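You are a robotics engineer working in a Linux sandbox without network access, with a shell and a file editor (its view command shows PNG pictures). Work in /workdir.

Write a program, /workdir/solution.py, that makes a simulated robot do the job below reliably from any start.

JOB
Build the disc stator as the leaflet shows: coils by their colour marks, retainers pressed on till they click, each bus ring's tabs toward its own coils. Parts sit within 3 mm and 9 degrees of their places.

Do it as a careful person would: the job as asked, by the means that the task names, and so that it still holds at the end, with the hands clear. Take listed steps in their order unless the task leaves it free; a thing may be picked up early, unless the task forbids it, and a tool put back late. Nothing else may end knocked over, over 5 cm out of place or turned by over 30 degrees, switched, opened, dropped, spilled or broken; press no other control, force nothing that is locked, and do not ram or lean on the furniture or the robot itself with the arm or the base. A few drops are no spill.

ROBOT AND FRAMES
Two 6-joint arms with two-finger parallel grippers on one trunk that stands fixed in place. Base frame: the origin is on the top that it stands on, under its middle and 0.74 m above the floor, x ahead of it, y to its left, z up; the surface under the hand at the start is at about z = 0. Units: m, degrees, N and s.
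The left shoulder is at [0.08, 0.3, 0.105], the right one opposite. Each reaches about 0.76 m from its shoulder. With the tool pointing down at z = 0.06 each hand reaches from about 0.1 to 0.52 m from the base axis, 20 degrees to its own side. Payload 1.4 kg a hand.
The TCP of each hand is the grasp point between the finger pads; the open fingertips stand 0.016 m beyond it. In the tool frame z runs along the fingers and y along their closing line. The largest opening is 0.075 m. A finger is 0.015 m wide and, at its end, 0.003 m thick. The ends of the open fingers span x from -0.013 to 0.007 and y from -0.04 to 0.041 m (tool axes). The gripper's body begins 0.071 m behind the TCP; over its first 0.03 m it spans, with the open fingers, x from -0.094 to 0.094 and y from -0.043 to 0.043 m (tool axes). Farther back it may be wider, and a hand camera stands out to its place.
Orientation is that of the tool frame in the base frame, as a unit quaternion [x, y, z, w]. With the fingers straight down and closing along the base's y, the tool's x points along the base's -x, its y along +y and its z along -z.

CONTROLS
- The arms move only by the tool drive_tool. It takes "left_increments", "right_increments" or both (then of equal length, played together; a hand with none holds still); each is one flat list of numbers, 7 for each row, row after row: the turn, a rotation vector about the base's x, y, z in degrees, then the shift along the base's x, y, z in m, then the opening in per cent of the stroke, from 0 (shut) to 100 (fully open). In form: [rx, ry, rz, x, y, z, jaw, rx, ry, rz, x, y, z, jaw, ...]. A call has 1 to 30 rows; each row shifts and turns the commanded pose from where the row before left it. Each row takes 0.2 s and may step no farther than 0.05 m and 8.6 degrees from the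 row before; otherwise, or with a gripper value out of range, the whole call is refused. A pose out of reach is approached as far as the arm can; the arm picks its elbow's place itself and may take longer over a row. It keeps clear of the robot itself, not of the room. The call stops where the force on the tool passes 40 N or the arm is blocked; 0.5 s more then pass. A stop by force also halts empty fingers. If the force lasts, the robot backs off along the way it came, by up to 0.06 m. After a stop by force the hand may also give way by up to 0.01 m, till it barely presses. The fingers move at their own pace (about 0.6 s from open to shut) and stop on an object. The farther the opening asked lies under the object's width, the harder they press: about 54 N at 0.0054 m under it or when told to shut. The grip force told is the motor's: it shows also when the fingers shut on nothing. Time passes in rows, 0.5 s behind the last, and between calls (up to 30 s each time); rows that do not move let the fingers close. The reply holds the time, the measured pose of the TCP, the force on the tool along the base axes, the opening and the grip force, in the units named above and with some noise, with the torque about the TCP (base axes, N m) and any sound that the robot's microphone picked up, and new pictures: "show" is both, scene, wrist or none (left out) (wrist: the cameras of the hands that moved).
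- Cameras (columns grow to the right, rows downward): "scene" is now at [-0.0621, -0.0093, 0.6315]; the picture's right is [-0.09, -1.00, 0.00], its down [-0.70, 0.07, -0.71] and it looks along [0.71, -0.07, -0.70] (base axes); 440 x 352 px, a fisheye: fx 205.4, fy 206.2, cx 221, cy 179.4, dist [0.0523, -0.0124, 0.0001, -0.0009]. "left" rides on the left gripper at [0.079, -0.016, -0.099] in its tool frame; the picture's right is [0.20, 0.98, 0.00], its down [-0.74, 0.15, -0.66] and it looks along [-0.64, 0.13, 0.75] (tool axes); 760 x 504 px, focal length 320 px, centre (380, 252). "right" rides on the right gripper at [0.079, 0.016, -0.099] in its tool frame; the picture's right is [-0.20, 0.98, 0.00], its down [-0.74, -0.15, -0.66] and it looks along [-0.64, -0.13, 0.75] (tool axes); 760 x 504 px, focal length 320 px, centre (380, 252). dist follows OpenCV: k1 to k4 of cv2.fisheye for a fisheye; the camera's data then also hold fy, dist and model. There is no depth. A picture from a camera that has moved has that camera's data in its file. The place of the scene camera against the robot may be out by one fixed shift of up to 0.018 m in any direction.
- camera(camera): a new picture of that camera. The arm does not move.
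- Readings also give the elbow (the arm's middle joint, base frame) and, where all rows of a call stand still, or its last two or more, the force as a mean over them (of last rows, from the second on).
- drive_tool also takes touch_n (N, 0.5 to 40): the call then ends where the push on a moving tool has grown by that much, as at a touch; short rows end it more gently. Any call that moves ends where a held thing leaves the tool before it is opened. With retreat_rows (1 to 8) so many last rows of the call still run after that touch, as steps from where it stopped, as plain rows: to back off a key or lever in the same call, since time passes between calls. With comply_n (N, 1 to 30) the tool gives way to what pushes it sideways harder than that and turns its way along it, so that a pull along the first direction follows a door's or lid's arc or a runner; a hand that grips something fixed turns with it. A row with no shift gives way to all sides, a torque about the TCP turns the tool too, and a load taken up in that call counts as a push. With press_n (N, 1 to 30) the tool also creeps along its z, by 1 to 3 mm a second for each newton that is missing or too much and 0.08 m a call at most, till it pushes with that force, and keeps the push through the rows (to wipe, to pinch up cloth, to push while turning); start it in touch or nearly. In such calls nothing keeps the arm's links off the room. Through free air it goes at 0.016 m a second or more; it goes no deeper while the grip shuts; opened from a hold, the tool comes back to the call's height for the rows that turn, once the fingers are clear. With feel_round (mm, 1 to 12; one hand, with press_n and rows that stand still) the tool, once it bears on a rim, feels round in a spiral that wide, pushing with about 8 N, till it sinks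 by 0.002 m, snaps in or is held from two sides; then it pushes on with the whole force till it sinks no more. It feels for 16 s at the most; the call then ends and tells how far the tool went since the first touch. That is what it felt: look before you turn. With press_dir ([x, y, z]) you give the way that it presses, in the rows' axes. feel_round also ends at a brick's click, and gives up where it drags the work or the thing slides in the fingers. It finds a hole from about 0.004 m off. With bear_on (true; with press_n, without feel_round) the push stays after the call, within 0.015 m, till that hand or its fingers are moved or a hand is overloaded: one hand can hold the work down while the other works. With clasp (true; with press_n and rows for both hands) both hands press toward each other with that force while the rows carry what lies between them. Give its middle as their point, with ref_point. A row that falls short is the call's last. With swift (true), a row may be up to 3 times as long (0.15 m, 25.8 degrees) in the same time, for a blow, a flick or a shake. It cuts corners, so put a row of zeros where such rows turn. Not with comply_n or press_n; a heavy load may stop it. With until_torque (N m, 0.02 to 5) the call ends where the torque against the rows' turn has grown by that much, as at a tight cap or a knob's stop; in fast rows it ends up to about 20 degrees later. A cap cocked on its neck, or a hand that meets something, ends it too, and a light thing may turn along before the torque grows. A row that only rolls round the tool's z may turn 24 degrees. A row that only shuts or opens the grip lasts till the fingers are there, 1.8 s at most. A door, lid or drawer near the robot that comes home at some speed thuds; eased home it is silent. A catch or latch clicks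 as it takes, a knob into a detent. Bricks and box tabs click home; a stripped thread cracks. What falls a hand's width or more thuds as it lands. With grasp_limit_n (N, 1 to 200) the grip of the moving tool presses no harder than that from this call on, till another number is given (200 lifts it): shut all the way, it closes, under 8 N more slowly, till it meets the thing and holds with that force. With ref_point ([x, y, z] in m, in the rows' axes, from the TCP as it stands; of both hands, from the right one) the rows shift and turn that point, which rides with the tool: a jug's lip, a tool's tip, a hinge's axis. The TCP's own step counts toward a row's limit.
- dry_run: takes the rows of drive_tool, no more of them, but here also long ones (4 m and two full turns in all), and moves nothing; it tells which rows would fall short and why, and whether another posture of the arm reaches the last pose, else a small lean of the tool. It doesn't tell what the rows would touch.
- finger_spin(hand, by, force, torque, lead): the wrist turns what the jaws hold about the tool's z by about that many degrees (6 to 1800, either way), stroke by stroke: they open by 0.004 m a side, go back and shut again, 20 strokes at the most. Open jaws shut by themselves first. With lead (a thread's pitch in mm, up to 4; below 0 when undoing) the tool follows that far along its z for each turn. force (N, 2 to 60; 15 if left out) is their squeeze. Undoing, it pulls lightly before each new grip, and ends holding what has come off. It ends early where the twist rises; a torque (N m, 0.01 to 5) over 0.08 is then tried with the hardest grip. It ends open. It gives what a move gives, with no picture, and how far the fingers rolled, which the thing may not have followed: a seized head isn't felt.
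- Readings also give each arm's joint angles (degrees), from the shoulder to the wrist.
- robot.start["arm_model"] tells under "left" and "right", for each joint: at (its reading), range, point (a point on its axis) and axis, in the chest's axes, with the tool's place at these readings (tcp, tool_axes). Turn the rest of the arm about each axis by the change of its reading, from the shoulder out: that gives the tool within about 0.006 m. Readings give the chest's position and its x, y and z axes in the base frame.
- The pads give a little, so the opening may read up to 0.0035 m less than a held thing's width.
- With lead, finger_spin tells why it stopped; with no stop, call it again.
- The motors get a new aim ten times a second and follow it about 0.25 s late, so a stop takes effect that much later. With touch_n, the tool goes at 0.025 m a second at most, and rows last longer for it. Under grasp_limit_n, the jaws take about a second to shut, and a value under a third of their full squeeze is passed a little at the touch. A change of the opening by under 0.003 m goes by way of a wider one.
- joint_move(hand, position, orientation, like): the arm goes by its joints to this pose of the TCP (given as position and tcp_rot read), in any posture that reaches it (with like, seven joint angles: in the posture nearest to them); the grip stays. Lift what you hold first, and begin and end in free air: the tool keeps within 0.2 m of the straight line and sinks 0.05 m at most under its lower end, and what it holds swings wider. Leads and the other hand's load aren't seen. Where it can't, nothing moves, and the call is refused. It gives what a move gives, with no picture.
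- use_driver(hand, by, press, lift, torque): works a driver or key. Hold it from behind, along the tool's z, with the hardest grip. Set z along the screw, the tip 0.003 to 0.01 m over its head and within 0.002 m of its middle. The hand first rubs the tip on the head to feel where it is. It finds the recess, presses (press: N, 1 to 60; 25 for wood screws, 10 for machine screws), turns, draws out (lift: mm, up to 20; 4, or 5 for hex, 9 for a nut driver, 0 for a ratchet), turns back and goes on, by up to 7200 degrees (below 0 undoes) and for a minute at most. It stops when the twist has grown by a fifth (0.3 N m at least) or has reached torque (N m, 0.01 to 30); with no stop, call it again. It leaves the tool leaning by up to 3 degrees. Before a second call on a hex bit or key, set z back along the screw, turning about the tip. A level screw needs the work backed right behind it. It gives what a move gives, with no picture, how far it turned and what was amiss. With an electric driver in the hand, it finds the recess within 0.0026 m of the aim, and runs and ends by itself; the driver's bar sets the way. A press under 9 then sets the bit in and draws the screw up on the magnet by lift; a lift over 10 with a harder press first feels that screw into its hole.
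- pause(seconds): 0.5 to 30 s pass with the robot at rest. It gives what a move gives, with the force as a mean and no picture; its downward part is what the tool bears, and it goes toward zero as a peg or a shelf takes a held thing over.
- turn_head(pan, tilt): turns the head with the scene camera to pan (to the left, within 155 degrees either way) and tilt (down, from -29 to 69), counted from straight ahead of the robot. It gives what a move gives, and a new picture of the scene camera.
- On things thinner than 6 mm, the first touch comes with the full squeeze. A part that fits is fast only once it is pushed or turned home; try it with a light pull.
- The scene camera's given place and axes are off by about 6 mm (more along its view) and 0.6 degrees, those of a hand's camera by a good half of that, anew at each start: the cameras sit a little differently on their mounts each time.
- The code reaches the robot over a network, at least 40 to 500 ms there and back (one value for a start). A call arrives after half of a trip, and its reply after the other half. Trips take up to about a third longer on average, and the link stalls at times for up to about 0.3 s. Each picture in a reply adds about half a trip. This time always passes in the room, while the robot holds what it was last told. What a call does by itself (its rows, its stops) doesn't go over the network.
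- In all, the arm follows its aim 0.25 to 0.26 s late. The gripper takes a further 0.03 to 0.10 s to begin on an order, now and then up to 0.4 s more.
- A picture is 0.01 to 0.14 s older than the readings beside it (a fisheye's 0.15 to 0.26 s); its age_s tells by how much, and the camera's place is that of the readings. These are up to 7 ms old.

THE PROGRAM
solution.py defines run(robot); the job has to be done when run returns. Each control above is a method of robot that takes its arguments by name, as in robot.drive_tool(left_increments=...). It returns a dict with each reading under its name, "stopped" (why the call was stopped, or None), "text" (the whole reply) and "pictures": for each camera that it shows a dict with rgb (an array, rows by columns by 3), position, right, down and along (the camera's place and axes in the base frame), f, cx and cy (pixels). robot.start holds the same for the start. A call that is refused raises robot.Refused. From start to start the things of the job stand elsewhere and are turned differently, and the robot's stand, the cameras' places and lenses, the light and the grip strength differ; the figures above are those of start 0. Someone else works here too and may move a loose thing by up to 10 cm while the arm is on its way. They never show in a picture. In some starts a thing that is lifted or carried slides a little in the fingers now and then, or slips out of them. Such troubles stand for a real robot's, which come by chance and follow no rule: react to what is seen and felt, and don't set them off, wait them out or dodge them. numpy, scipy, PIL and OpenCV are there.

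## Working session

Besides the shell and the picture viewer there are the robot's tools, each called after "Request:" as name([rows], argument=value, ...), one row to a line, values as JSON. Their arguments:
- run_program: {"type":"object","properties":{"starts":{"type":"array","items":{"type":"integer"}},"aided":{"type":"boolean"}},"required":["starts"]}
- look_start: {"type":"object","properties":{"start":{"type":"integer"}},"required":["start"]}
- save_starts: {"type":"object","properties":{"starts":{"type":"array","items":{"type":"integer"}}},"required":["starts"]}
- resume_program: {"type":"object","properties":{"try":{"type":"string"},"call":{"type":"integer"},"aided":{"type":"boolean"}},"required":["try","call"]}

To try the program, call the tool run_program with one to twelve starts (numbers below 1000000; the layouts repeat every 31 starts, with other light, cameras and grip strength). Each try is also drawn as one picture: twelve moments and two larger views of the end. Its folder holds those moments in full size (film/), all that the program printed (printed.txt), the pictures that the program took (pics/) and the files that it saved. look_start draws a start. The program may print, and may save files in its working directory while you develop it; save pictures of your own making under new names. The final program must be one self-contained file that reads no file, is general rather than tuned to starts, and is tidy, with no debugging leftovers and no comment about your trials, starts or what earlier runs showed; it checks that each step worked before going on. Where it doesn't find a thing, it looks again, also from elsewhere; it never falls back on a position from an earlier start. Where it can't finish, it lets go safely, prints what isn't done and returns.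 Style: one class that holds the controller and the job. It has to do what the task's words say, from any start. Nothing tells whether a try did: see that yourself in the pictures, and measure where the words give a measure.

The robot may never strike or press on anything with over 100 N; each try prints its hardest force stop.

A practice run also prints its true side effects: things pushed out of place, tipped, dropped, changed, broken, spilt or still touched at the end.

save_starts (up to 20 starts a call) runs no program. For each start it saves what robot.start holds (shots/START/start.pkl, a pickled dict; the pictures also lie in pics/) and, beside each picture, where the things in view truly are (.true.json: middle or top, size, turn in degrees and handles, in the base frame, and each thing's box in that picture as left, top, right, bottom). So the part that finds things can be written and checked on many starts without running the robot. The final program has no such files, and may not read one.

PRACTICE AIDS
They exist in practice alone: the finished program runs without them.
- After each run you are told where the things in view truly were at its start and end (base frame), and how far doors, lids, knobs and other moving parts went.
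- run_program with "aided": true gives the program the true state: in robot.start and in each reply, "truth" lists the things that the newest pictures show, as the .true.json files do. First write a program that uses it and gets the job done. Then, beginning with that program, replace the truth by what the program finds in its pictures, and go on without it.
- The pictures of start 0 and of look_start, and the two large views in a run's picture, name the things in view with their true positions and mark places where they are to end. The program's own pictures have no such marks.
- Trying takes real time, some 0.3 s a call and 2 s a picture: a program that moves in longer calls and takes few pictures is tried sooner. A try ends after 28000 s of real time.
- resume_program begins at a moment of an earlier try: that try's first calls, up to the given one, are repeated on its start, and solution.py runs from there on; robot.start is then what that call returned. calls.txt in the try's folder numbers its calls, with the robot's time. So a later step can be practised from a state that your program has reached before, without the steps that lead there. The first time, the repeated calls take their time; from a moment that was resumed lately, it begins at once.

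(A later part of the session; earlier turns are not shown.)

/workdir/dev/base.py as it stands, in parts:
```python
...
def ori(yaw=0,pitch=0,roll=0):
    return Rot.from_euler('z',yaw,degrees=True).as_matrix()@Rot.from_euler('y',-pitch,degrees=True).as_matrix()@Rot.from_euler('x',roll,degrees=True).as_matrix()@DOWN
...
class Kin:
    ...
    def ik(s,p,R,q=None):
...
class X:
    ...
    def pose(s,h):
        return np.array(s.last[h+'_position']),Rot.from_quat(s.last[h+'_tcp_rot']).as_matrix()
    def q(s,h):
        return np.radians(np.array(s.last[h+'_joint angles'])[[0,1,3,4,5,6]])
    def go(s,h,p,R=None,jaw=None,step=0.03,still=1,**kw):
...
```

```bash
            self.move(arm, raised(tool_pose(arm), -self.height_over(arm, seat) - 5 * MM), 0.003, touch_n=10)
            if shape is RETAINER:
                for force in (10, 20, 30):
                    self.drive(arm, [arm.angles + arm.lead] * 6, press_n=force)
                    if 'click' in self.reply['text']:
                        break
            view = self.snap(arm)
            self.track_held(arm, view)
            self.track_yoke(arm, view)
            if self.height_over(arm, seat) < 2 * MM:
                break
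            self.move(arm, raised(tool_pose(arm), drop + 2 * MM - self.height_over(arm, seat)))
        else:
            raise RuntimeError('it does not go onto its seat')
        self.release(arm, 3 * MM, drop + 9 * MM)
        self.fitted.append(Record(shape=shape, pose=seat))
        self.check(arm, self.fitted[-1])

    def check(self, arm, part):
        view = self.snap(arm)
        self.track_yoke(arm, view)
        others = self.in_hand(arm) + [(YOKE, self.yoke)] + [(other.shape, self.yoke @ other.pose)
                                                           for other in self.fitted if other is not part]
        found = fit(view, part.shape, self.yoke @ part.pose, others, (1, 1, 5, 2, 2, 3))
        return found.share, offset(self.yoke @ part.pose, found.pose)


def run(robot):
    StatorBuilder(robot).build()
E
cat > debug.py <<'E'


# ======== development logging ========
import pickle as _pk, time as _tm, functools as _ft
np.set_printoptions(suppress=True, linewidth=220, precision=2)
_S = Record(n=0, depth=0, pics=[], last=None, t0=_tm.time())
def _p(*a): print('  ' * _S.depth + ' '.join(str(x) for x in a))
def _o(e): return str(np.r_[e[:3] * 1e3, np.degrees(e[3:])].round(2))
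def _w(T): return str(np.r_[T[:3, 3] * 1e3, bearing(T[:2, 0]), np.degrees(np.arccos(min(1, abs(T[2, 2]))))].round(1))
class _Robot:
    def __init__(s, r): s.r = r; s.start = r.start; s.Refused = r.Refused
    def __getattr__(s, k):
        def f(**kw):
            _S.n += 1
            out = getattr(s.r, k)(**kw)
            extra = [l for l in out['text'].split('\n') if not l.startswith(('left_', 'right_', 'time', 'chest', 'head', 'left joints', 'right joints'))]
            if k == 'drive_tool' and (extra or len(kw) > 1):
                h = 'left' if 'left_increments' in kw else 'right'
                _p(f'#{_S.n}', {a: b for a, b in kw.items() if 'incr' not in a}, 'F', out[h + '_ft_force'], 'z', out[h + '_position'][2], 'w', out[h + '_grip_width'], ' | '.join(extra)[:230])
            if 'truth' in out: _S.truth = out['truth']
            return out
        return f
def _wrap(name, before=None, after=None, nest=False):
    g = getattr(StatorBuilder, name, None)
    if g is None: return
    @_ft.wraps(g)
    def f(self, *a, **k):
        t = _tm.process_time(); st = before(self, *a, **k) if before else None
        _S.depth += nest
        try: r = g(self, *a, **k)
        finally: _S.depth -= nest
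        _S.dt = _tm.process_time() - t
        if after: after(self, r, st, *a, **k)
        return r
    setattr(StatorBuilder, name, f)
_fit = fit
def fit(view, shape, pose, others, spread, *a):
    _S.last = r = _fit(view, shape, pose, others, spread, *a)
    if hasattr(view, 'log'): view.log.append((getattr(shape, 'name', 'yoke' if shape is YOKE else 'leaflet' if shape is LEAFLET else 'fingers'), pose, r.pose, r.share, r.count))
    return r
def _snap(self, v, st, arm):
    v.log = []; v.n = _S.n
    _S.pics.append(dict(n=_S.n, hand=arm.name, pose=v.pose, table=v.table, tool=tool_pose(arm), width=arm.width, log=v.log, yoke=self.yoke, angles=arm.angles,
                        held=arm.held and (arm.held.shape.name, arm.held.pose), fitted=[(p.shape.name, p.pose) for p in self.fitted]))
_wrap('snap', after=_snap)
_wrap('calibrate_camera', lambda s, arm, p: arm.eye, lambda s, r, st, arm, p: _p('camera', arm.name, _o(offset(st, arm.eye)), _S.last.share))
_wrap('adjust', after=lambda s, r, st, arm, sg, *a: _p('adjust', arm.name, len(sg), 'share %.2f %d' % (_S.last.share, _S.last.count), 'rms %.2f' % np.sqrt(np.mean(r[:-15] ** 2)), np.degrees(arm.bias), _o(offset(np.eye(4), arm.tip)), _w(s.yoke)))
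_wrap('survey', lambda s, *a: _p('survey'), lambda s, r, st, *a: _p('leaflet', _w(s.leaflet), *['\n    ' + p.shape.name + _w(p.pose) for p in s.loose]), 1)
_wrap('look_at', lambda s, t: _p(f'#{_S.n} look', _w(t)))
_wrap('choose_part', after=lambda s, r, st, *a: _p(f'#{_S.n} t={s.reply["time"]} choose', r[0].name, r[1].shape.name, _w(r[1].pose), 'pitch', r[2].pitch, 'w', r[2].width, 'cost %.1f cpu %.1f' % (r[2].cost, _S.dt)))
_wrap('choose_spot', after=lambda s, r, st, *a: _p('spot', _w(r), 'cpu %.1f' % _S.dt))
_wrap('pick', nest=1)
_wrap('refind', after=lambda s, r, st, arm, *a: _p(f'#{_S.n} refind', _w(r[1]), 'tool', _w(tool_pose(arm))))
_wrap('track_held', lambda s, arm, v, *a: arm.held.pose, lambda s, r, st, arm, v, *a: _p(f'#{_S.n} held', _o(offset(st, arm.held.pose)), '%.2f %d' % (_S.last.share, _S.last.count), 'w', arm.width))
def _ty(s, r, st, arm, v):
    m = ''
    if arm.held and getattr(_S, 'seat', None) is not None: m = 'ERR ' + _o(offset(s.yoke @ _S.seat, tool_pose(arm) @ arm.held.pose))
    _p('   yoke', _w(s.yoke), '%.2f %d' % (_S.last.share, _S.last.count), m)
_wrap('track_yoke', after=_ty)
def _ins(s, arm, seat): _S.seat = seat; _p(f'#{_S.n} insert', arm.name, 'seat', _w(seat), 'held', _w(inverse(arm.held.pose)))
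_wrap('insert', _ins, nest=1)
_wrap('set_down', lambda s, *a: _p(f'#{_S.n} set down'), nest=1)
_wrap('check', after=lambda s, r, st, *a: _p(f'#{_S.n} CHECK %.2f' % r[0], _o(r[1])))
def run(robot):
    try: StatorBuilder(_Robot(robot)).build()
    finally:
        _pk.dump(_S.pics, open('log.pkl', 'wb')); print('cpu %.0f real %.0f' % (_tm.process_time(), _tm.time() - _S.t0))
E
cat > build.sh <<'E'
#!/bin/bash
cd /workdir/src
cat a_geometry.py b_vision.py c_arm.py d_job.py > core.py
if [ "$1" = final ]; then cp core.py ../solution.py; else cat core.py debug.py $1 > ../solution.py; fi
python3 -c "import ast;ast.parse(open('/workdir/solution.py').read())"
E
chmod +x build.sh; ./build.sh
cat > ../dev/t_cam.py <<'E'
import pickle,time,json
exec(open('/workdir/src/core.py').read())
np.set_printoptions(suppress=True,linewidth=200,precision=2)
class R:
    Refused=KeyError
for s in range(31):
    r=R(); r.start=pickle.load(open(f'/workdir/shots/{s}/start.pkl','rb')); b=StatorBuilder(r); o=[]
    for arm in b.arms:
        p=r.start['pictures'][arm.name]; eye=inverse(tool_pose(arm))@given_pose(p); t=make_view(p,given_pose(p)).table
        v=make_view(p,eye,t); F=finger_shape(arm.width)
        sc,g=search(v,F,[np.eye(4)],grid(1.5*MM,12*MM,12*MM,12*MM),MM)[0]; f=fit(v,F,g,[],(5,5,5,.25,.25,.25))
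        o+=[t.round(),'%.2f %.2f'%(sc,f.share),f.pose[:3,3]*1e3]
    print(s,*o)
E
python3 ../dev/t_cam.py
```

```text
0 [ 96. 101. 108.] 0.77 0.97 [ 0.06  3.82 -1.04] [71. 80. 89.] 0.90 1.00 [ 0.54 -0.99  5.25]
1 [105. 116. 140.] 0.89 0.96 [-4.81 -2.4   6.44] [101. 107. 126.] 0.90 1.00 [1.2  2.49 0.27]
2 [ 83.  89. 102.] 0.94 0.99 [-1.56  0.41  1.79] [ 97. 101. 110.] 0.85 1.00 [-1.37 -4.03  5.57]
3 [90. 94. 98.] 0.90 1.00 [ 3.69 -4.47 -0.57] [84. 88. 96.] 0.84 1.00 [ 2.94  3.29 -4.9 ]
4 [ 88.  96. 111.] 0.91 0.97 [-7.27  4.84  4.5 ] [ 79.  88. 102.] 0.96 1.00 [ 1.59  1.21 -1.74]
5 [85. 87. 95.] 0.87 1.00 [-8.2   3.88  3.24] [ 98. 100. 109.] 0.94 1.00 [ 1.11 -0.46  4.41]
6 [ 94. 100. 106.] 0.95 1.00 [3.03 4.18 1.52] [92. 93. 94.] 0.88 0.98 [-1.65  0.22  2.11]
7 [78. 77. 82.] 0.74 0.99 [ 1.53  3.74 -0.13] [86. 90. 94.] 0.85 1.00 [5.01 3.34 1.14]
8 [ 93.  94. 103.] 0.91 0.97 [ 1.98 -2.01 -4.04] [ 94.  97. 101.] 0.78 1.00 [-3.15  0.3   0.4 ]
9 [ 89.  94. 101.] 0.98 1.00 [-1.86  1.23 -4.97] [86. 91. 97.] 0.83 0.99 [-5.45 -3.4   3.36]
10 [ 91.  96. 109.] 0.91 0.96 [ 1.24 -1.31 -2.36] [78. 87. 99.] 0.87 1.00 [-2.08 -2.73  1.4 ]
11 [ 90.  95. 104.] 0.88 0.97 [ 6.44 -3.44 -9.5 ] [70. 75. 83.] 0.92 1.00 [ 2.14  1.31 -2.06]
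12 [ 93. 104. 120.] 0.94 0.99 [-0.16 -4.71  5.45] [ 81.  92. 107.] 0.88 1.00 [ 1.3   3.46 -3.03]
13 [79. 84. 96.] 0.82 0.95 [ 2.81 -0.81 -1.21] [ 95.  96. 105.] 0.84 1.00 [ 3.82 -1.15 -5.28]
14 [111. 110. 113.] 0.92 0.98 [ 2.81  1.03 -3.89] [81. 85. 91.] 0.93 1.00 [-1.64  1.08  1.23]
15 [112. 118. 127.] 0.97 1.00 [ 0.9   1.61 -2.86] [84. 90. 97.] 0.77 1.00 [-3.11 -0.63 -0.17]
16 [80. 85. 91.] 0.92 0.99 [-1.5   0.35  1.52] [83. 90. 98.] 0.77 1.00 [-3.1   0.66 -5.2 ]
17 [ 90.  99. 117.] 0.87 0.91 [-3.28 -1.6   1.4 ] [ 83.  98. 121.] 0.90 0.99 [ 3.81 -2.05 -4.53]
18 [64. 73. 84.] 0.86 0.95 [-3.6   0.69  3.55] [83. 89. 97.] 0.86 1.00 [ 2.47 -0.65 -2.06]
19 [110. 113. 119.] 0.98 1.00 [ 5.85 -1.45 -6.8 ] [75. 77. 81.] 0.94 1.00 [ 1.98  1.29 -1.11]
20 [84. 88. 96.] 0.89 1.00 [-5.71  0.48  1.1 ] [87. 88. 96.] 0.88 1.00 [ 3.57  1.99 -4.15]
21 [100. 102. 109.] 0.93 0.97 [-6.55 -2.64  2.33] [79. 82. 92.] 0.74 1.00 [  5.96   2.32 -10.62]
22 [107. 110. 124.] 0.79 1.00 [ 2.31  3.84 -2.01] [ 84.  91. 104.] 0.97 1.00 [-4.28  1.69  3.82]
23 [ 97. 106. 127.] 0.95 0.99 [-3.72 -1.03  3.15] [ 92.  99. 117.] 0.86 1.00 [-5.17 -0.62  0.95]
24 [ 98. 105. 118.] 0.97 0.99 [-1.76  0.42  2.67] [101. 101. 109.] 0.94 1.00 [-0.8  -1.36 -4.49]
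25 [59. 63. 69.] 0.88 0.97 [-1.07  1.99  1.28] [ 84.  92. 102.] 0.83 1.00 [-0.31  3.47 -1.54]
26 [ 95. 100. 112.] 0.89 0.99 [-2.47  0.59 -0.03] [105. 106. 113.] 0.85 1.00 [ 0.52  2.16 -2.71]
27 [ 93.  92. 102.] 0.92 1.00 [ 0.27  1.66 -0.3 ] [ 92.  91. 101.] 0.83 1.00 [-1.12 -1.65 -0.32]
28 [ 98. 104. 114.] 0.90 0.97 [-5.45 -2.48 -2.34] [ 96. 106. 118.] 0.92 1.00 [0.54 0.96 0.71]
29 [ 97. 103. 112.] 0.77 1.00 [ 2.23 -0.84 -6.88] [89. 91. 93.] 0.84 1.00 [-1.7  -1.25 -0.25]
30 [106. 110. 122.] 0.94 0.97 [ 4.52 -1.32 -2.78] [77. 75. 81.] 0.94 1.00 [-0.8   1.18 -2.09]
```

Request:
run_program(starts=[0])

```text
start 0: the program ran to its end; ended at 868 s after 583 calls; force stops 0; side effects: none; picture: runs/010_start0/film.png
truly, at the start (base frame, m): red coil middle [0.279, 0.255, 0.016], turned -112.0 degrees; blue coil middle [0.295, 0.453, 0.016], turned -147.0 degrees; blue coil middle [0.404, 0.217, 0.016], turned -14.0 degrees; red coil middle [0.487, 0.355, 0.016], turned -97.0 degrees; yellow coil middle [0.399, 0.371, 0.016], turned -2.0 degrees; red bus ring middle [0.536, -0.26, 0.004], turned 101.0 degrees; yellow bus ring middle [0.337, -0.374, 0.004], turned 71.0 degrees; blue bus ring middle [0.193, -0.174, 0.004], turned -128.0 degrees; coil retainer middle [0.187, 0.02, 0.006], turned 146.0 degrees; coil retainer middle [0.394, -0.1, 0.006], turned -157.0 degrees; coil retainer middle [0.26, -0.099, 0.006], turned 152.0 degrees; coil retainer middle [0.383, -0.152, 0.006], turned -175.0 degrees; coil retainer middle [0.491, -0.116, 0.006], turned -172.0 degrees; coil retainer middle [0.312, -0.204, 0.006], turned -123.0 degrees; stator yoke middle [0.32, 0.08, 0.034], turned -90.0 degrees; leaflet middle [0.648, 0.08, 0.133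], turned -86.0 degrees
truly, at the end (base frame, m): red coil middle [0.321, 0.029, 0.026], turned -90.0 degrees; yellow coil middle [0.148, 0.343, 0.016], turned 110.0 degrees; blue coil middle [0.295, 0.453, 0.016], turned -147.0 degrees; blue coil middle [0.404, 0.217, 0.016], turned -14.0 degrees; red coil middle [0.321, 0.131, 0.026], turned 92.0 degrees; yellow coil middle [0.364, 0.055, 0.026], turned -30.0 degrees; red bus ring middle [0.536, -0.26, 0.004], turned 101.0 degrees; yellow bus ring middle [0.337, -0.374, 0.004], turned 71.0 degrees; blue bus ring middle [0.193, -0.174, 0.004], turned -128.0 degrees; coil retainer middle [0.187, 0.02, 0.006], turned 146.0 degrees; coil retainer middle [0.394, -0.1, 0.006], turned -157.0 degrees; coil retainer middle [0.26, -0.099, 0.006], turned 152.0 degrees; coil retainer middle [0.383, -0.152, 0.006], turned -175.0 degrees; coil retainer middle [0.312, -0.204, 0.006], turned -123.0 degrees; stator yoke middle [0.32, 0.08, 0.034], turned -90.0 degrees
ow coil again: it does not go onto its seat.
#556 set down
  spot [350.  310.    0.  -88.2   0. ] cpu 0.0
  #558 held [-0.03 -0.13 -0.06 -0.31  0.1   0.11] 0.94 68 w 0.0322
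  #559 {'touch_n': 8} F [0.1, -0.1, 0.2] z 0.0339 w 0.0322 
  #560 {'touch_n': 4} F [-0.6, 0.4, -1.0] z 0.0272 w 0.0322 stopped in row 6 (left hand): the force on the tool changed by as much as was asked; the commanded pose now lies on the row's line, as far along as the tool got
#563 t=836.0 choose left yellow coil [349.9 309.7   1.3 -87.9   0.3] pitch 0 w 0.033 cost 0.0 cpu 0.2
  #565 refind [350.1 310.7   0.7 -87.9   0.2] tool [ 348.3  309.3   62.  -178.1    0.4]
  #567 {'touch_n': 10} F [0.2, -0.2, 0.1] z 0.0258 w 0.0448 
  #568 refind [349.9 309.4   0.9 -88.3   0.2] tool [ 347.5  309.9   27.3 -178.1    0.3]
  #571 held [-0.07 -0.47  0.17 -0.4   0.41  0.39] 0.94 68 w 0.0322
#571 insert left seat [ -25.6  -44.3   10.  -120.     0. ] held [ -0.1  -2.1  25.6 -89.8   0.4]
  #573 held [ 0.06 -0.11  0.06 -0.06 -0.1   0.23] 0.94 68 w 0.0322
     yoke [323.   82.2  -0.2  90.4   0.2] 1.00 253 ERR [-1.72 -0.16 37.31 -0.01  0.06  0.2 ]
  #576 held [-0.01 -0.09  0.15 -0.06 -0.01 -0.08] 0.97 70 w 0.0322
     yoke [322.9  82.6  -0.   90.3   0.2] 1.00 257 ERR [ 0.13 -0.37 27.16 -0.1  -0.09 -0.26]
  #577 {'touch_n': 10} F [-1.8, 1.3, 0.2] z 0.0377 w 0.0322 stopped in row 12 (left hand): the force on the tool changed by as much as was asked; the commanded pose now lies on the row's line, as far along as the tool got
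  #578 held [ 0.01 -0.02  0.15  0.24  0.11  0.05] 0.89 64 w 0.0322
     yoke [322.   82.4   0.   90.2   0.1] 0.95 256 ERR [-0.16 -0.33  1.99  0.02 -0.08 -0.05]
     yoke [323.   82.6   0.3  90.2   0.1] 0.99 314 
  #581 CHECK 0.93 [-0.18 -0.13  2.04 -0.33 -0.14  0.02]
Fitted a yellow coil.
Trying the yellow coil again: no hand can grip it where it stands.
Trying the yellow coil again: no hand can grip it where it stands.
Trying the yellow coil again: no hand can grip it where it stands.
Trying the yellow coil again: no hand can grip it where it stands.
Trying the yellow coil again: no hand can grip it where it stands.
Trying the yellow coil again: no hand can grip it where it stands.
Trying the yellow coil again: no hand can grip it where it stands.
Trying the yellow coil again: no hand can grip it where it stands.
Stopped: a yellow coil could not be fitted.
Not fitted: 1 x yellow coil, 2 x blue coil, 6 x retainer, 1 x red bus ring, 1 x yellow bus ring, 1 x blue bus ring
cpu 21 real 1738
```

```bash
cd /workdir; cut -c1-200 runs/010_start0/printed.txt | sed 's/stopped in row.*asked.*/TOUCH/' | head -150
```

```text
camera left [-3.68 -1.18  0.31  0.01 -0.03 -0.16] 0.9655172413793104
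camera right [ 1.21  3.61 -3.78 -0.02  0.02  0.1 ] 1.0
adjust left 1 share 0.99 357 rms 0.03 [ 0.11 -0.08 -0.12 -0.08  2.18  0.06] [-0.17 -0.06 -0.21 -0.06 -0.01  0.01] [324.9  83.9   0.   89.    0. ]
adjust left 2 share 0.94 282 rms 0.13 [ 0.11 -0.22  0.09 -0.03  2.36  1.03] [-0.86  0.54 -0.08  0.1  -0.11 -0.05] [324.8  84.7   0.   90.    0. ]
adjust left 3 share 0.97 359 rms 0.72 [ 0.11 -0.21  0.55 -0.55  2.46  2.47] [ 1.07 -0.06 -2.54  0.19 -0.02 -0.07] [322.4  84.6   0.   91.5   0. ]
adjust left 4 share 0.95 265 rms 0.82 [ 0.1   0.05  0.23 -0.58  2.37  1.74] [ 1.02 -0.61 -2.88  0.1  -0.11 -0.03] [323.7  83.1   0.   90.8   0. ]
adjust left 5 share 1.00 289 rms 0.77 [ 0.1   0.14  0.25 -0.6   2.38  1.64] [ 1.06 -0.54 -3.47  0.18 -0.15 -0.04] [323.6  83.2   0.   90.6   0. ]
adjust left 6 share 1.00 365 rms 0.84 [ 0.1   0.12  0.54 -0.95  2.38  1.45] [ 1.13 -0.29 -4.6   0.12 -0.11 -0.04] [323.7  83.3   0.   90.4   0. ]
adjust left 7 share 0.96 320 rms 0.95 [ 0.1   0.06  0.51 -0.84  2.39  1.57] [ 1.07 -0.37 -4.12  0.13 -0.09 -0.04] [323.6  83.6   0.   90.6   0. ]
adjust left 8 share 1.00 286 rms 0.94 [ 0.1   0.03  0.62 -0.92  2.37  1.38] [ 0.92 -0.28 -4.52  0.13 -0.08 -0.04] [323.3  83.6   0.   90.3   0. ]
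adjust right 1 share 0.99 319 rms 0.06 [ 0.58  0.17 -0.31 -0.86  0.45 -1.95] [-1.42  0.34  0.15  0.02  0.01 -0.07] [323.1  83.    0.   90.1   0. ]
adjust right 2 share 0.98 245 rms 0.38 [ 0.57  0.19 -0.35 -0.95  0.32 -2.2 ] [-0.69 -0.16 -0.07  0.02  0.08 -0.05] [323.2  82.9   0.   90.4   0. ]
adjust right 3 share 0.98 296 rms 0.43 [ 0.51  0.19 -0.29 -0.74  0.64 -2.18] [-1.17  1.31 -0.3  -0.25 -0.21 -0.09] [322.9  82.3   0.   90.4   0. ]
adjust right 4 share 0.97 322 rms 0.49 [ 0.54  0.26  0.15 -1.21  0.65 -2.1 ] [-0.77  1.19 -2.77 -0.24 -0.21 -0.08] [322.7  82.1   0.   90.3   0. ]
adjust right 5 share 0.99 311 rms 0.56 [ 0.63  0.14  0.46 -1.55  0.71 -2.12] [-1.08  0.63 -3.19 -0.2  -0.07 -0.07] [322.8  82.1   0.   90.4   0. ]
survey
  #32 look [375.  835.7   0.    0.    0. ]
  #34 look [309.1 459.6   0.    0.    0. ]
  #36 look [170.8 349.7   0.    0.    0. ]
  #39 look [286.7 256.6   0.    0.    0. ]
  #42 look [191.3  23.5   0.    0.    0. ]
  #44 look [395.2 -96.9   0.    0.    0. ]
  #47 look [ 488.5 -112.9    0.     0.     0. ]
  #49 look [ 191.4 -165.9    0.     0.     0. ]
  #51 look [ 269.4 -558.1    0.     0.     0. ]
leaflet [558.3  75.4   0.    5.2   0. ] 
    red coil[484.5 361.2   0.1 -96.3   0.5] 
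    yellow coil[397.4 377.3   0.4  -1.6   0.6] 
    blue coil[ 294.3  457.8    2.3 -146.9    0.3] 
    red coil[ 279.8  259.8    1.  -112.1    0.4] 
    blue coil[405.2 221.8  -0.4 -14.1   0.1] 
    retainer[190.9  21.7   0.8  -8.6   0.2] 
    retainer[262.2 -99.5  -0.8   4.9   0.1] 
    retainer[ 315.4 -203.2   -0.4    6.4    0. ] 
    retainer[ 387.6 -150.7   -0.8   -0.     0. ] 
    red bus ring[ 542.1 -256.9    0.1  101.6    0.3] 
    retainer[ 494.4 -113.    -0.4   -3.     0.4] 
    yellow bus ring[ 344.5 -373.8   -0.    71.8    0.2] 
    blue bus ring[ 196.7 -174.4   -0.1   52.5    0.1]
#53 t=112.5 choose left red coil [ 279.8  259.8    1.  -112.1    0.4] pitch 0 w 0.033 cost 0.0 cpu 0.0
  #56 refind [ 279.   260.2    1.1 -112.     0.4] tool [279.1 261.3  61.6 157.8   0.3]
  #58 {'touch_n': 10} F [-0.8, 0.3, 1.0] z 0.0257 w 0.045 
  #59 refind [ 278.3  259.5    1.  -112.4    0.4] tool [276.6 260.9  27.6 157.9   0.6]
  #62 held [-0.01  0.05  0.19 -0.02  0.1   0.34] 0.94 68 w 0.0326
#62 insert left seat [-51.2   0.   10.  180.    0. ] held [  0.1  -2.6  26.2 -89.7   0.2]
  #64 held [-0.03 -0.16  0.16 -0.09  0.17  0.04] 0.92 67 w 0.0326
     yoke [323.7  83.5   0.5  90.5   0.2] 1.00 259 ERR [ 2.18 -1.07 34.83 -0.51  0.25  0.15]
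  #72 held [-0.02 -0.11  0.07 -0.11  0.14 -0.1 ] 0.85 62 w 0.0326
     yoke [322.5  82.3   0.9  90.3   0.4] 1.00 257 ERR [-0.71  0.21 26.49  0.06  0.09 -0.23]
  #79 held [-0.02 -0.09  0.15 -0.04  0.06  0.06] 0.92 67 w 0.0326
     yoke [321.8  82.3   0.5  90.2   0.2] 1.00 255 ERR [ 1.3   0.67 28.61  0.31 -0.14 -0.32]
  #82 held [ 0.02 -0.05  0.06  0.05  0.    0.01] 0.89 65 w 0.0326
     yoke [322.2  82.8   0.5  90.4   0.3] 0.99 254 ERR [ 0.41 -0.49 26.78  0.1   0.08 -0.31]
  #89 held [-0.02 -0.06  0.01 -0.15  0.05  0.09] 0.86 63 w 0.0326
     yoke [322.5  82.4   0.9  90.3   0.4] 1.00 259 ERR [-0.67 -1.68 25.83 -0.18 -0.06  0.17]
  #92 held [ 0.02  0.02  0.02  0.04 -0.03 -0.05] 0.95 69 w 0.0326
     yoke [322.8  83.1   0.4  90.4   0.3] 1.00 256 ERR [ 0.48 -0.35 27.44  0.03 -0.29  0.13]
  #99 held [-0.01  0.    0.   -0.04 -0.01 -0.05] 0.86 63 w 0.0326
     yoke [322.7  83.2   0.9  90.3   0.3] 1.00 258 ERR [-1.4  -0.91 25.78 -0.38  0.36  0.05]
  #106 held [ 0.    0.01  0.   -0.03  0.01 -0.01] 0.95 69 w 0.0326
     yoke [322.3  82.6   0.4  90.3   0.2] 1.00 252 ERR [ 0.61  0.95 29.54  0.12 -0.11 -0.29]
  #113 {'touch_n': 10} F [-1.1, 1.6, 0.0] z 0.0385 w 0.0326 TOUCH
  #114 held [0.05 0.05 0.07 0.36 0.   0.15] 0.92 67 w 0.0326
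     yoke [322.2  83.    0.4  90.3   0.2] 0.99 257 ERR [ 0.   -0.31  2.37  0.4  -0.34  0.18]
  #116 held [-0.05 -0.06 -0.05 -0.23  0.03 -0.05] 0.93 68 w 0.0326
     yoke [321.9  82.7   0.9  90.3   0.3] 1.00 257 ERR [-0.01 -0.49 26.53 -0.04 -0.16  0.18]
  #123 held [ 0.02  0.03 -0.02  0.02 -0.03 -0.07] 0.89 65 w 0.0326
     yoke [322.3  82.8   0.9  90.2   0.3] 1.00 260 ERR [-0.22 -0.8  26.67 -0.43  0.17  0.1 ]
  #130 held [ 0.01  0.   -0.   -0.02  0.01  0.  ] 0.90 66 w 0.0326
     yoke [323.   83.2   0.9  90.4   0.2] 1.00 254 ERR [ 0.16 -0.22 27.47  0.28  0.03 -0.19]
  #131 {'touch_n': 10} F [1.1, 0.5, 0.0] z 0.0386 w 0.0326 TOUCH
  #132 held [0.01 0.05 0.08 0.31 0.06 0.11] 0.89 65 w 0.0326
     yoke [321.9  82.5   0.8  90.2   0.2] 0.99 262 ERR [-0.15 -0.27  2.17  0.53 -0.2  -0.14]
  #134 held [-0.02 -0.07 -0.07 -0.25 -0.07  0.05] 0.93 68 w 0.0326
     yoke [322.2  82.7   1.3  90.2   0.2] 1.00 256 ERR [ 0.85 -0.02 27.32  0.17 -0.17 -0.19]
  #141 held [ 0.01  0.03 -0.03 -0.06 -0.03 -0.07] 0.92 67 w 0.0326
     yoke [322.   82.5   1.   90.2   0.1] 1.00 256 ERR [ 0.83 -0.32 27.79  0.    0.11 -0.29]
  #148 held [ 0.01  0.02 -0.02 -0.01 -0.04 -0.03] 0.93 68 w 0.0326
     yoke [322.6  82.3   1.   90.2   0.3] 0.99 251 ERR [ 0.77 -0.18 28.02  0.19  0.27 -0.42]
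  #155 held [-0.01  0.    0.    0.03 -0.01 -0.08] 0.92 67 w 0.0326
     yoke [322.1  82.7   0.5  90.3   0.2] 1.00 251 ERR [ 1.8   1.09 29.62  0.62 -0.09 -0.46]
  #163 held [ 0.04 -0.    0.   -0.02 -0.04  0.05] 0.93 68 w 0.0326
     yoke [322.1  82.5   0.9  90.4   0.3] 1.00 256 ERR [ 0.77 -0.35 27.39 -0.15 -0.04 -0.28]
  #170 held [ 0.   -0.03  0.03 -0.03 -0.01  0.  ] 0.93 68 w 0.0326
     yoke [322.6  82.8   0.9  90.4   0.3] 1.00 259 ERR [-0.28 -1.59 26.63 -0.31  0.06 -0.28]
  #172 held [-0.01  0.02 -0.    0.    0.   -0.09] 0.93 68 w 0.0326
     yoke [323.   83.4   0.7  90.5   0.3] 1.00 255 ERR [ 0.46 -0.69 27.49 -0.17 -0.08 -0.35]
  #176 held [ 0.03 -0.01  0.01  0.04 -0.03  0.08] 0.95 69 w 0.0326
     yoke [322.9  83.2   0.6  90.3   0.2] 1.00 256 ERR [ 0.01  0.16 27.61 -0.08 -0.14 -0.21]
  #177 {'touch_n': 10} F [-1.7, 0.9, 0.5] z 0.0384 w 0.0326 TOUCH
  #178 held [-0.01  0.04  0.05  0.28  0.09  0.22] 0.92 67 w 0.0326
     yoke [322.7  83.6   0.7  90.5   0.2] 0.99 267 ERR [-0.16 -0.06  1.94 -0.09 -0.21 -0.04]
     yoke [323.2  83.5   1.1  90.4   0.3] 0.99 314 
  #181 CHECK 0.93 [-0.3  -0.    2.18 -0.07  0.26 -0.06]
Fitted a red coil.
#181 t=288.8 choose left red coil [484.5 361.2   0.1 -96.3   0.5] pitch 0 w 0.033 cost 1.1 cpu 0.0
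  #183 refind [487.3 361.2   1.5 -96.5   0.4] tool [482.5 363.   61.1 173.9   0.3]
  #185 {'touch_n': 10} F [-2.4, -0.9, -0.6] z 0.0299 w 0.0448 
  #186 refind [486.8 360.1   1.7 -96.8   0.5] tool [486.1 361.5  31.6 173.7   0.5]
  #193 refind [486.9 361.    1.9 -96.6   0.4] tool [484.5 360.   28.6 173.2   0.4]
  #196 held [ 0.03  0.45  0.67 -0.    0.17 -0.17] 0.90 66 w 0.0324
#196 set down
  spot [350.  280.    0.   -3.7   0. ] cpu 0.1
  #198 held [-0.03  0.01  0.08  0.09  0.1   0.11] 0.95 69 w 0.0324
  #199 {'touch_n': 8} F [0.2, -1.1, -0.2] z 0.0354 w 0.0324 
  #200 {'touch_n': 4} F [-1.1, -0.3, 1.0] z 0.0277 w 0.0324 TOUCH
#203 t=324.7 choose left red coil [351.9 280.1   1.   -4.1   0.2] pitch 0 w 0.033 cost 0.0 cpu 0.1
  #206 refind [352.4 282.2   0.8  -4.3   0.4] tool [351.8 281.8  63.2  85.9   0.4]
  #208 {'touch_n': 10} F [-0.6, 0.2, 0.9] z 0.0244 w 0.0452 
  #209 refind [351.6 282.4   1.4  -4.2   0.6] tool [352.5 283.1  28.   85.5   0.8]
  #212 held [-0.07  0.5   0.06  0.1   0.16  0.47] 0.95 72 w 0.0325
#212 insert left seat [51.2  0.  10.   0.   0. ] held [ 0.   1.1 26.3 89.5  0.1]
  #214 held [-0.13  0.29  0.24  0.21  0.17 -0.14] 0.99 75 w 0.0325
     yoke [322.3  83.1  -0.5  90.4   0.1] 1.00 211 ERR [-0.2  -0.74 38.34  0.39  0.05  0.02]
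  #221 held [-0.11  0.2   0.2   0.15  0.19  0.02] 0.97 74 w 0.0325
     yoke [321.6  82.5   0.1  90.2   0.1] 0.98 193 ERR [ 0.31  0.65 26.56 -0.07 -0.06  0.23]
  #228 held [-0.05  0.13  0.13  0.07  0.09 -0.08] 0.95 72 w 0.0325
     yoke [322.1  83.8  -0.1  90.4   0.1] 0.98 183 ERR [-1.29 -0.12 27.79 -0.31  0.2  -0.01]
  #235 held [-0.04  0.04  0.07  0.03  0.03 -0.  ] 0.95 72 w 0.0325
     yoke [322.3  84.1  -0.2  90.4   0.1] 0.98 184 ERR [-0.7  -1.03 27.98 -0.36  0.24  0.34]
  #242 held [-0.    0.02  0.04 -0.01  0.03  0.02] 0.96 73 w 0.0325
     yoke [321.5  83.3  -0.2  90.2   0. ] 0.98 191 ERR [-0.28 -1.04 27.19 -0.25  0.18  0.42]
  #246 held [-0.    0.01  0.01  0.03  0.   -0.04] 0.96 73 w 0.0325
     yoke [322.2  83.4   0.2  90.3   0.1] 0.98 183 ERR [-0.05  0.51 26.99 -0.07  0.13  0.28]
  #250 held [-0.    0.02  0.02 -0.01  0.    0.01] 0.96 73 w 0.0325
     yoke [322.5  84.    0.   90.4   0. ] 0.99 184 ERR [-0.32  0.04 27.44 -0.2   0.18  0.29]
  #251 {'touch_n': 10} F [0.5, -0.4, -0.7] z 0.0373 w 0.0325 TOUCH
  #252 held [ 0.1  -0.2  -0.06 -0.19 -0.33  0.1 ] 0.92 70 w 0.0325
     yoke [322.   83.7  -0.2  90.3   0. ] 0.97 195 ERR [-0.03  0.66  2.48 -0.35  0.07  0.49]
  #254 held [-0.02  0.16 -0.    0.15  0.16 -0.11] 0.93 71 w 0.0325
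     yoke [322.2  84.    0.1  90.3   0. ] 0.98 185 ERR [-0.84 -0.61 27.35 -0.23  0.26  0.35]
  #261 held [-0.03  0.04  0.03  0.08  0.04  0.02] 0.93 71 w 0.0325
     yoke [321.8  83.3  -0.   90.3   0. ] 0.98 193 ERR [-0.1  -1.2  28.11  0.22 -0.15 -0.26]
  #268 held [-0.02  0.01  0.04  0.01  0.03 -0.  ] 0.96 73 w 0.0325
     yoke [321.7  83.    0.   90.2   0. ] 0.98 189 ERR [-0.32 -1.33 27.58 -0.25 -0.28 -0.  ]
  #275 held [-0.02  0.02  0.02  0.    0.05 -0.07] 0.95 72 w 0.0325
     yoke [322.5  83.5   0.   90.4   0.1] 0.98 180 ERR [-0.16  0.8  26.72 -0.22 -0.21 -0.1 ]
  #280 held [ 0.02 -0.   -0.01 -0.02 -0.01 -0.  ] 0.95 72 w 0.0325
     yoke [321.9  83.4  -0.2  90.4   0. ] 0.99 188 ERR [ 0.03 -0.57 27.59 -0.44 -0.16  0.03]
  #287 held [-0.    0.01 -0.01  0.02 -0.02 -0.04] 0.96 73 w 0.0325
     yoke [321.5  82.7  -0.   90.2   0.1] 0.98 195 ERR [ 0.27  1.28 26.97 -0.21 -0.29 -0.1 ]
  #294 held [-0.   -0.    0.   -0.01  0.01 -0.04] 0.95 72 w 0.0325
     yoke [321.9  83.5  -0.1  90.3   0. ] 0.98 183 ERR [-1.17 -0.6  27.56 -0.51 -0.1  -0.21]
  #301 held [ 0.   -0.    0.    0.01 -0.01  0.02] 0.96 73 w 0.0325
     yoke [322.   83.2  -0.2  90.4   0.1] 0.99 187 ERR [-0.42  0.04 27.72 -0.49 -0.14 -0.13]
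  #302 {'touch_n': 10} F [0.4, -0.5, 1.7] z 0.0374 w 0.0325 TOUCH
  #303 held [ 0.06 -0.22 -0.08 -0.23 -0.32 -0.06] 0.92 70 w 0.0325
     yoke [321.5  83.1  -0.1  90.2   0.1] 0.98 201 ERR [-0.55  0.56  2.41 -0.14 -0.27 -0.06]
  #305 held [0.   0.15 0.01 0.16 0.2  0.05] 0.96 73 w 0.0325
     yoke [321.6  83.3   0.1  90.3   0.1] 0.99 189 ERR [-1.67 -1.48 28.62 -0.24 -0.05 -0.04]
```

```bash
cd /workdir; cut -c1-200 runs/010_start0/printed.txt | sed 's/stopped in row.*asked.*/TOUCH/' | sed -n '150,330p' | grep -v ' held \[' | grep -E -A2 'touch|CHECK|choose' | grep -v '^--' | head -90; ls -la --time-style=full-iso runs/010_start0/pics | awk '{print $7,$9}' | sed -n '4,400p' | awk 'NR%20==0'; ls -ld --time-style=full-iso runs/009*/* | head -20
```

```text
  #359 {'touch_n': 10} F [-1.0, 0.0, -0.3] z 0.0374 w 0.0325 TOUCH
     yoke [321.4  83.3  -0.3  90.3   0. ] 0.97 194 ERR [ 0.17  0.97  2.54 -0.09  0.16  0.23]
     yoke [321.7  83.4   0.3  90.3   0. ] 0.98 193 ERR [-0.73 -0.33 28.11  0.1   0.36  0.16]
  #376 {'touch_n': 10} F [-1.5, 0.8, 0.7] z 0.0374 w 0.0325 TOUCH
     yoke [321.8  83.5  -0.1  90.3   0.1] 0.98 196 ERR [-0.17  1.07  2.54 -0.47 -0.45 -0.16]
Trying the red coil again: it does not go onto its seat.
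  #381 {'touch_n': 8} F [-0.5, -1.0, -0.1] z 0.034 w 0.0325 
  #382 {'touch_n': 4} F [-0.2, 0.0, -0.7] z 0.0298 w 0.0325 TOUCH
#385 t=584.2 choose left red coil [111.5   8.1   2.9   9.4   0.1] pitch 0 w 0.033 cost 0.0 cpu 0.0
  #387 refind [111.2   8.7   3.8   9.9   0.2] tool [111.   10.1  62.3  99.5   0.2]
  #389 {'touch_n': 10} F [0.0, -0.6, 0.3] z 0.0281 w 0.0448 
  #390 refind [110.8   8.8   2.3   9.8   0.4] tool [110.5  10.3  29.6 100.1   0.2]
     yoke [322.2  83.3  -0.4  90.3   0. ] 0.99 207 ERR [ 3.76  0.56 38.07 -1.04 -0.22 -0.2 ]
  #418 {'touch_n': 10} F [0.3, 0.0, -0.4] z 0.0356 w 0.0322 TOUCH
     yoke [321.1  82.9  -0.2  90.1   0.1] 0.98 215 ERR [-0.31  0.43  1.94  0.42  0.15  0.07]
     yoke [321.2  83.2   0.1  90.2   0. ] 1.00 266 
  #422 CHECK 0.83 [ 0.09  0.15  2.15 -0.13  0.32  1.61]
Fitted a red coil.
#422 t=636.6 choose left yellow coil [397.  375.5   1.8  -1.4   0.5] pitch 0 w 0.033 cost 0.0 cpu 0.2
  #424 refind [399.4 375.3   1.   -1.4   0.2] tool [398.7 375.4  60.8 -90.8   0.3]
  #426 {'touch_n': 10} F [-0.7, 0.2, 0.6] z 0.0298 w 0.0451 
  #427 refind [398.6 375.7   1.2  -1.5   0.5] tool [400.2 374.8  29.6 -91.4   0.4]
  #430 refind [398.8 375.6   1.8  -1.2   0.5] tool [398.1 374.   27.5 -91.4   0.4]
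  #495 {'touch_n': 10} F [-2.1, 0.7, -0.8] z 0.0396 w 0.0322 TOUCH
     yoke [322.4  83.2   0.1  90.4   0.1] 0.96 259 ERR [ 0.13 -0.35  2.3  -0.18 -0.29 -0.03]
     yoke [322.9  82.8   0.6  90.4   0.1] 1.00 256 ERR [ 0.09 -0.45 26.83 -0.33  0.13 -0.01]
  #508 {'touch_n': 10} F [-0.7, 0.0, 1.5] z 0.0397 w 0.0322 TOUCH
     yoke [322.6  83.    0.   90.3   0.1] 0.97 259 ERR [ 0.16 -0.46  2.31 -0.17  0.1  -0.05]
     yoke [322.5  83.1   0.8  90.3   0.1] 0.99 257 ERR [-1.45 -0.56 26.49 -0.42  0.73  0.12]
  #522 {'touch_n': 10} F [-1.2, 1.0, -0.8] z 0.04 w 0.0322 TOUCH
     yoke [321.8  82.2   0.2  90.1   0.1] 0.96 243 ERR [ 0.02 -0.69  2.59  0.3   0.29 -0.32]
     yoke [322.6  82.8   0.5  90.4   0.1] 1.00 257 ERR [-1.5  -0.93 27.42  0.23  0.45 -0.51]
  #554 {'touch_n': 10} F [-0.7, -0.4, -0.3] z 0.0396 w 0.0322 TOUCH
     yoke [322.2  82.8   0.1  90.4   0.2] 0.95 260 ERR [ 1.24 -0.97  2.23 -0.23 -0.3  -0.15]
Trying the yellow coil again: it does not go onto its seat.
  #559 {'touch_n': 8} F [0.1, -0.1, 0.2] z 0.0339 w 0.0322 
  #560 {'touch_n': 4} F [-0.6, 0.4, -1.0] z 0.0272 w 0.0322 TOUCH
#563 t=836.0 choose left yellow coil [349.9 309.7   1.3 -87.9   0.3] pitch 0 w 0.033 cost 0.0 cpu 0.2
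  #565 refind [350.1 310.7   0.7 -87.9   0.2] tool [ 348.3  309.3   62.  -178.1    0.4]
  #567 {'touch_n': 10} F [0.2, -0.2, 0.1] z 0.0258 w 0.0448 
  #568 refind [349.9 309.4   0.9 -88.3   0.2] tool [ 347.5  309.9   27.3 -178.1    0.3]
     yoke [323.   82.2  -0.2  90.4   0.2] 1.00 253 ERR [-1.72 -0.16 37.31 -0.01  0.06  0.2 ]
  #577 {'touch_n': 10} F [-1.8, 1.3, 0.2] z 0.0377 w 0.0322 TOUCH
     yoke [322.   82.4   0.   90.2   0.1] 0.95 256 ERR [-0.16 -0.33  1.99  0.02 -0.08 -0.05]
     yoke [323.   82.6   0.3  90.2   0.1] 0.99 314 
  #581 CHECK 0.93 [-0.18 -0.13  2.04 -0.33 -0.14  0.02]
Fitted a yellow coil.
Trying the yellow coil again: no hand can grip it where it stands.
00:00:00.000000000 019_left.png
00:00:00.000000000 046_left.png
00:00:00.000000000 079_left.png
00:00:00.000000000 141_left.png
00:00:00.000000000 203_left.png
00:00:00.000000000 240_left.png
00:00:00.000000000 290_left.png
00:00:00.000000000 346_left.png
00:00:00.000000000 413_left.png
00:00:00.000000000 456_left.png
00:00:00.000000000 494_left.png
00:00:00.000000000 557_left.png
00:00:00.000000000 604_left.png
00:00:00.000000000 633_left.png
-rw-r--r-- 1 agent agent    2034 1970-01-01 00:00:00.000000000 +0000 runs/009_start1/calls.txt
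drwxr-xr-x 2 agent agent    4096 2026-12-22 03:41:14.689366191 +0000 runs/009_start1/film
-rw-r--r-- 1 agent agent 1078300 1970-01-01 00:00:00.000000000 +0000 runs/009_start1/film.png
drwxr-xr-x 2 agent agent    4096 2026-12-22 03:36:32.627418039 +0000 runs/009_start1/pics
-rw-r--r-- 1 agent agent    8934 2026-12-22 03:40:56.995672070 +0000 runs/009_start1/printed.txt
-rw-r--r-- 1 agent agent    5904 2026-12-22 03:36:32.085454021 +0000 runs/009_start1/solution.py
-rw-r--r-- 1 agent agent    2022 1970-01-01 00:00:00.000000000 +0000 runs/009_start5/calls.txt
drwxr-xr-x 2 agent agent    4096 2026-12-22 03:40:29.449364283 +0000 runs/009_start5/film
-rw-r--r-- 1 agent agent 1067848 1970-01-01 00:00:00.000000000 +0000 runs/009_start5/film.png
drwxr-xr-x 2 agent agent    4096 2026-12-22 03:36:32.095243508 +0000 runs/009_start5/pics
-rw-r--r-- 1 agent agent    8910 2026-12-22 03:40:11.902343456 +0000 runs/009_start5/printed.txt
-rw-r--r-- 1 agent agent    5904 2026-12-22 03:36:31.486301143 +0000 runs/009_start5/solution.py
```

```bash
cd /workdir; cat dev/base.py > solution.py; cat >> solution.py <<'E'
def run(robot):
    np.set_printoptions(suppress=True,linewidth=200,precision=2)
    x=X(robot); h='left'; K=x.kin[h]
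    x.go(h,[0.32,0.08,0.10],ori(-30))
    P0=x.cmd[h][0].copy(); c=np.zeros(3); q0=K.ik(*x.cmd[h],x.q(h))[0]
    def step(d,n=1,z=0):
        nonlocal c
        c=c+np.array(d)*n
        x.last=robot.drive_tool(left_increments=([0,0,0]+[float(v)*1e-3 for v in d]+[100])*n+[0,0,0,0,0,0,100]*z)
        qc=K.ik(P0+c*1e-3,x.cmd[h][1],q0)[0]
        print(x.last['time'],'cmd',c,'pos',(x.pose(h)[0]-P0)*1e3,'qc',np.degrees(qc-q0),'q',np.degrees(x.q(h)-q0))
    for i in range(4): step([0,0,0])
    u=np.array([0.76,-0.65,0]); v=np.array([0.65,0.76,0])
    for d in (u,-u,v,-v):
        print()
        for i in range(12): step(d*0.4)
    print()
    step([0,1,0],4); step([0,0.04,0],30); step([0,0.04,0],30)
    print()
    for i in range(4): step([0,0,1],6); step([0,0,-1],6)
E
```

```text
(no output)
```

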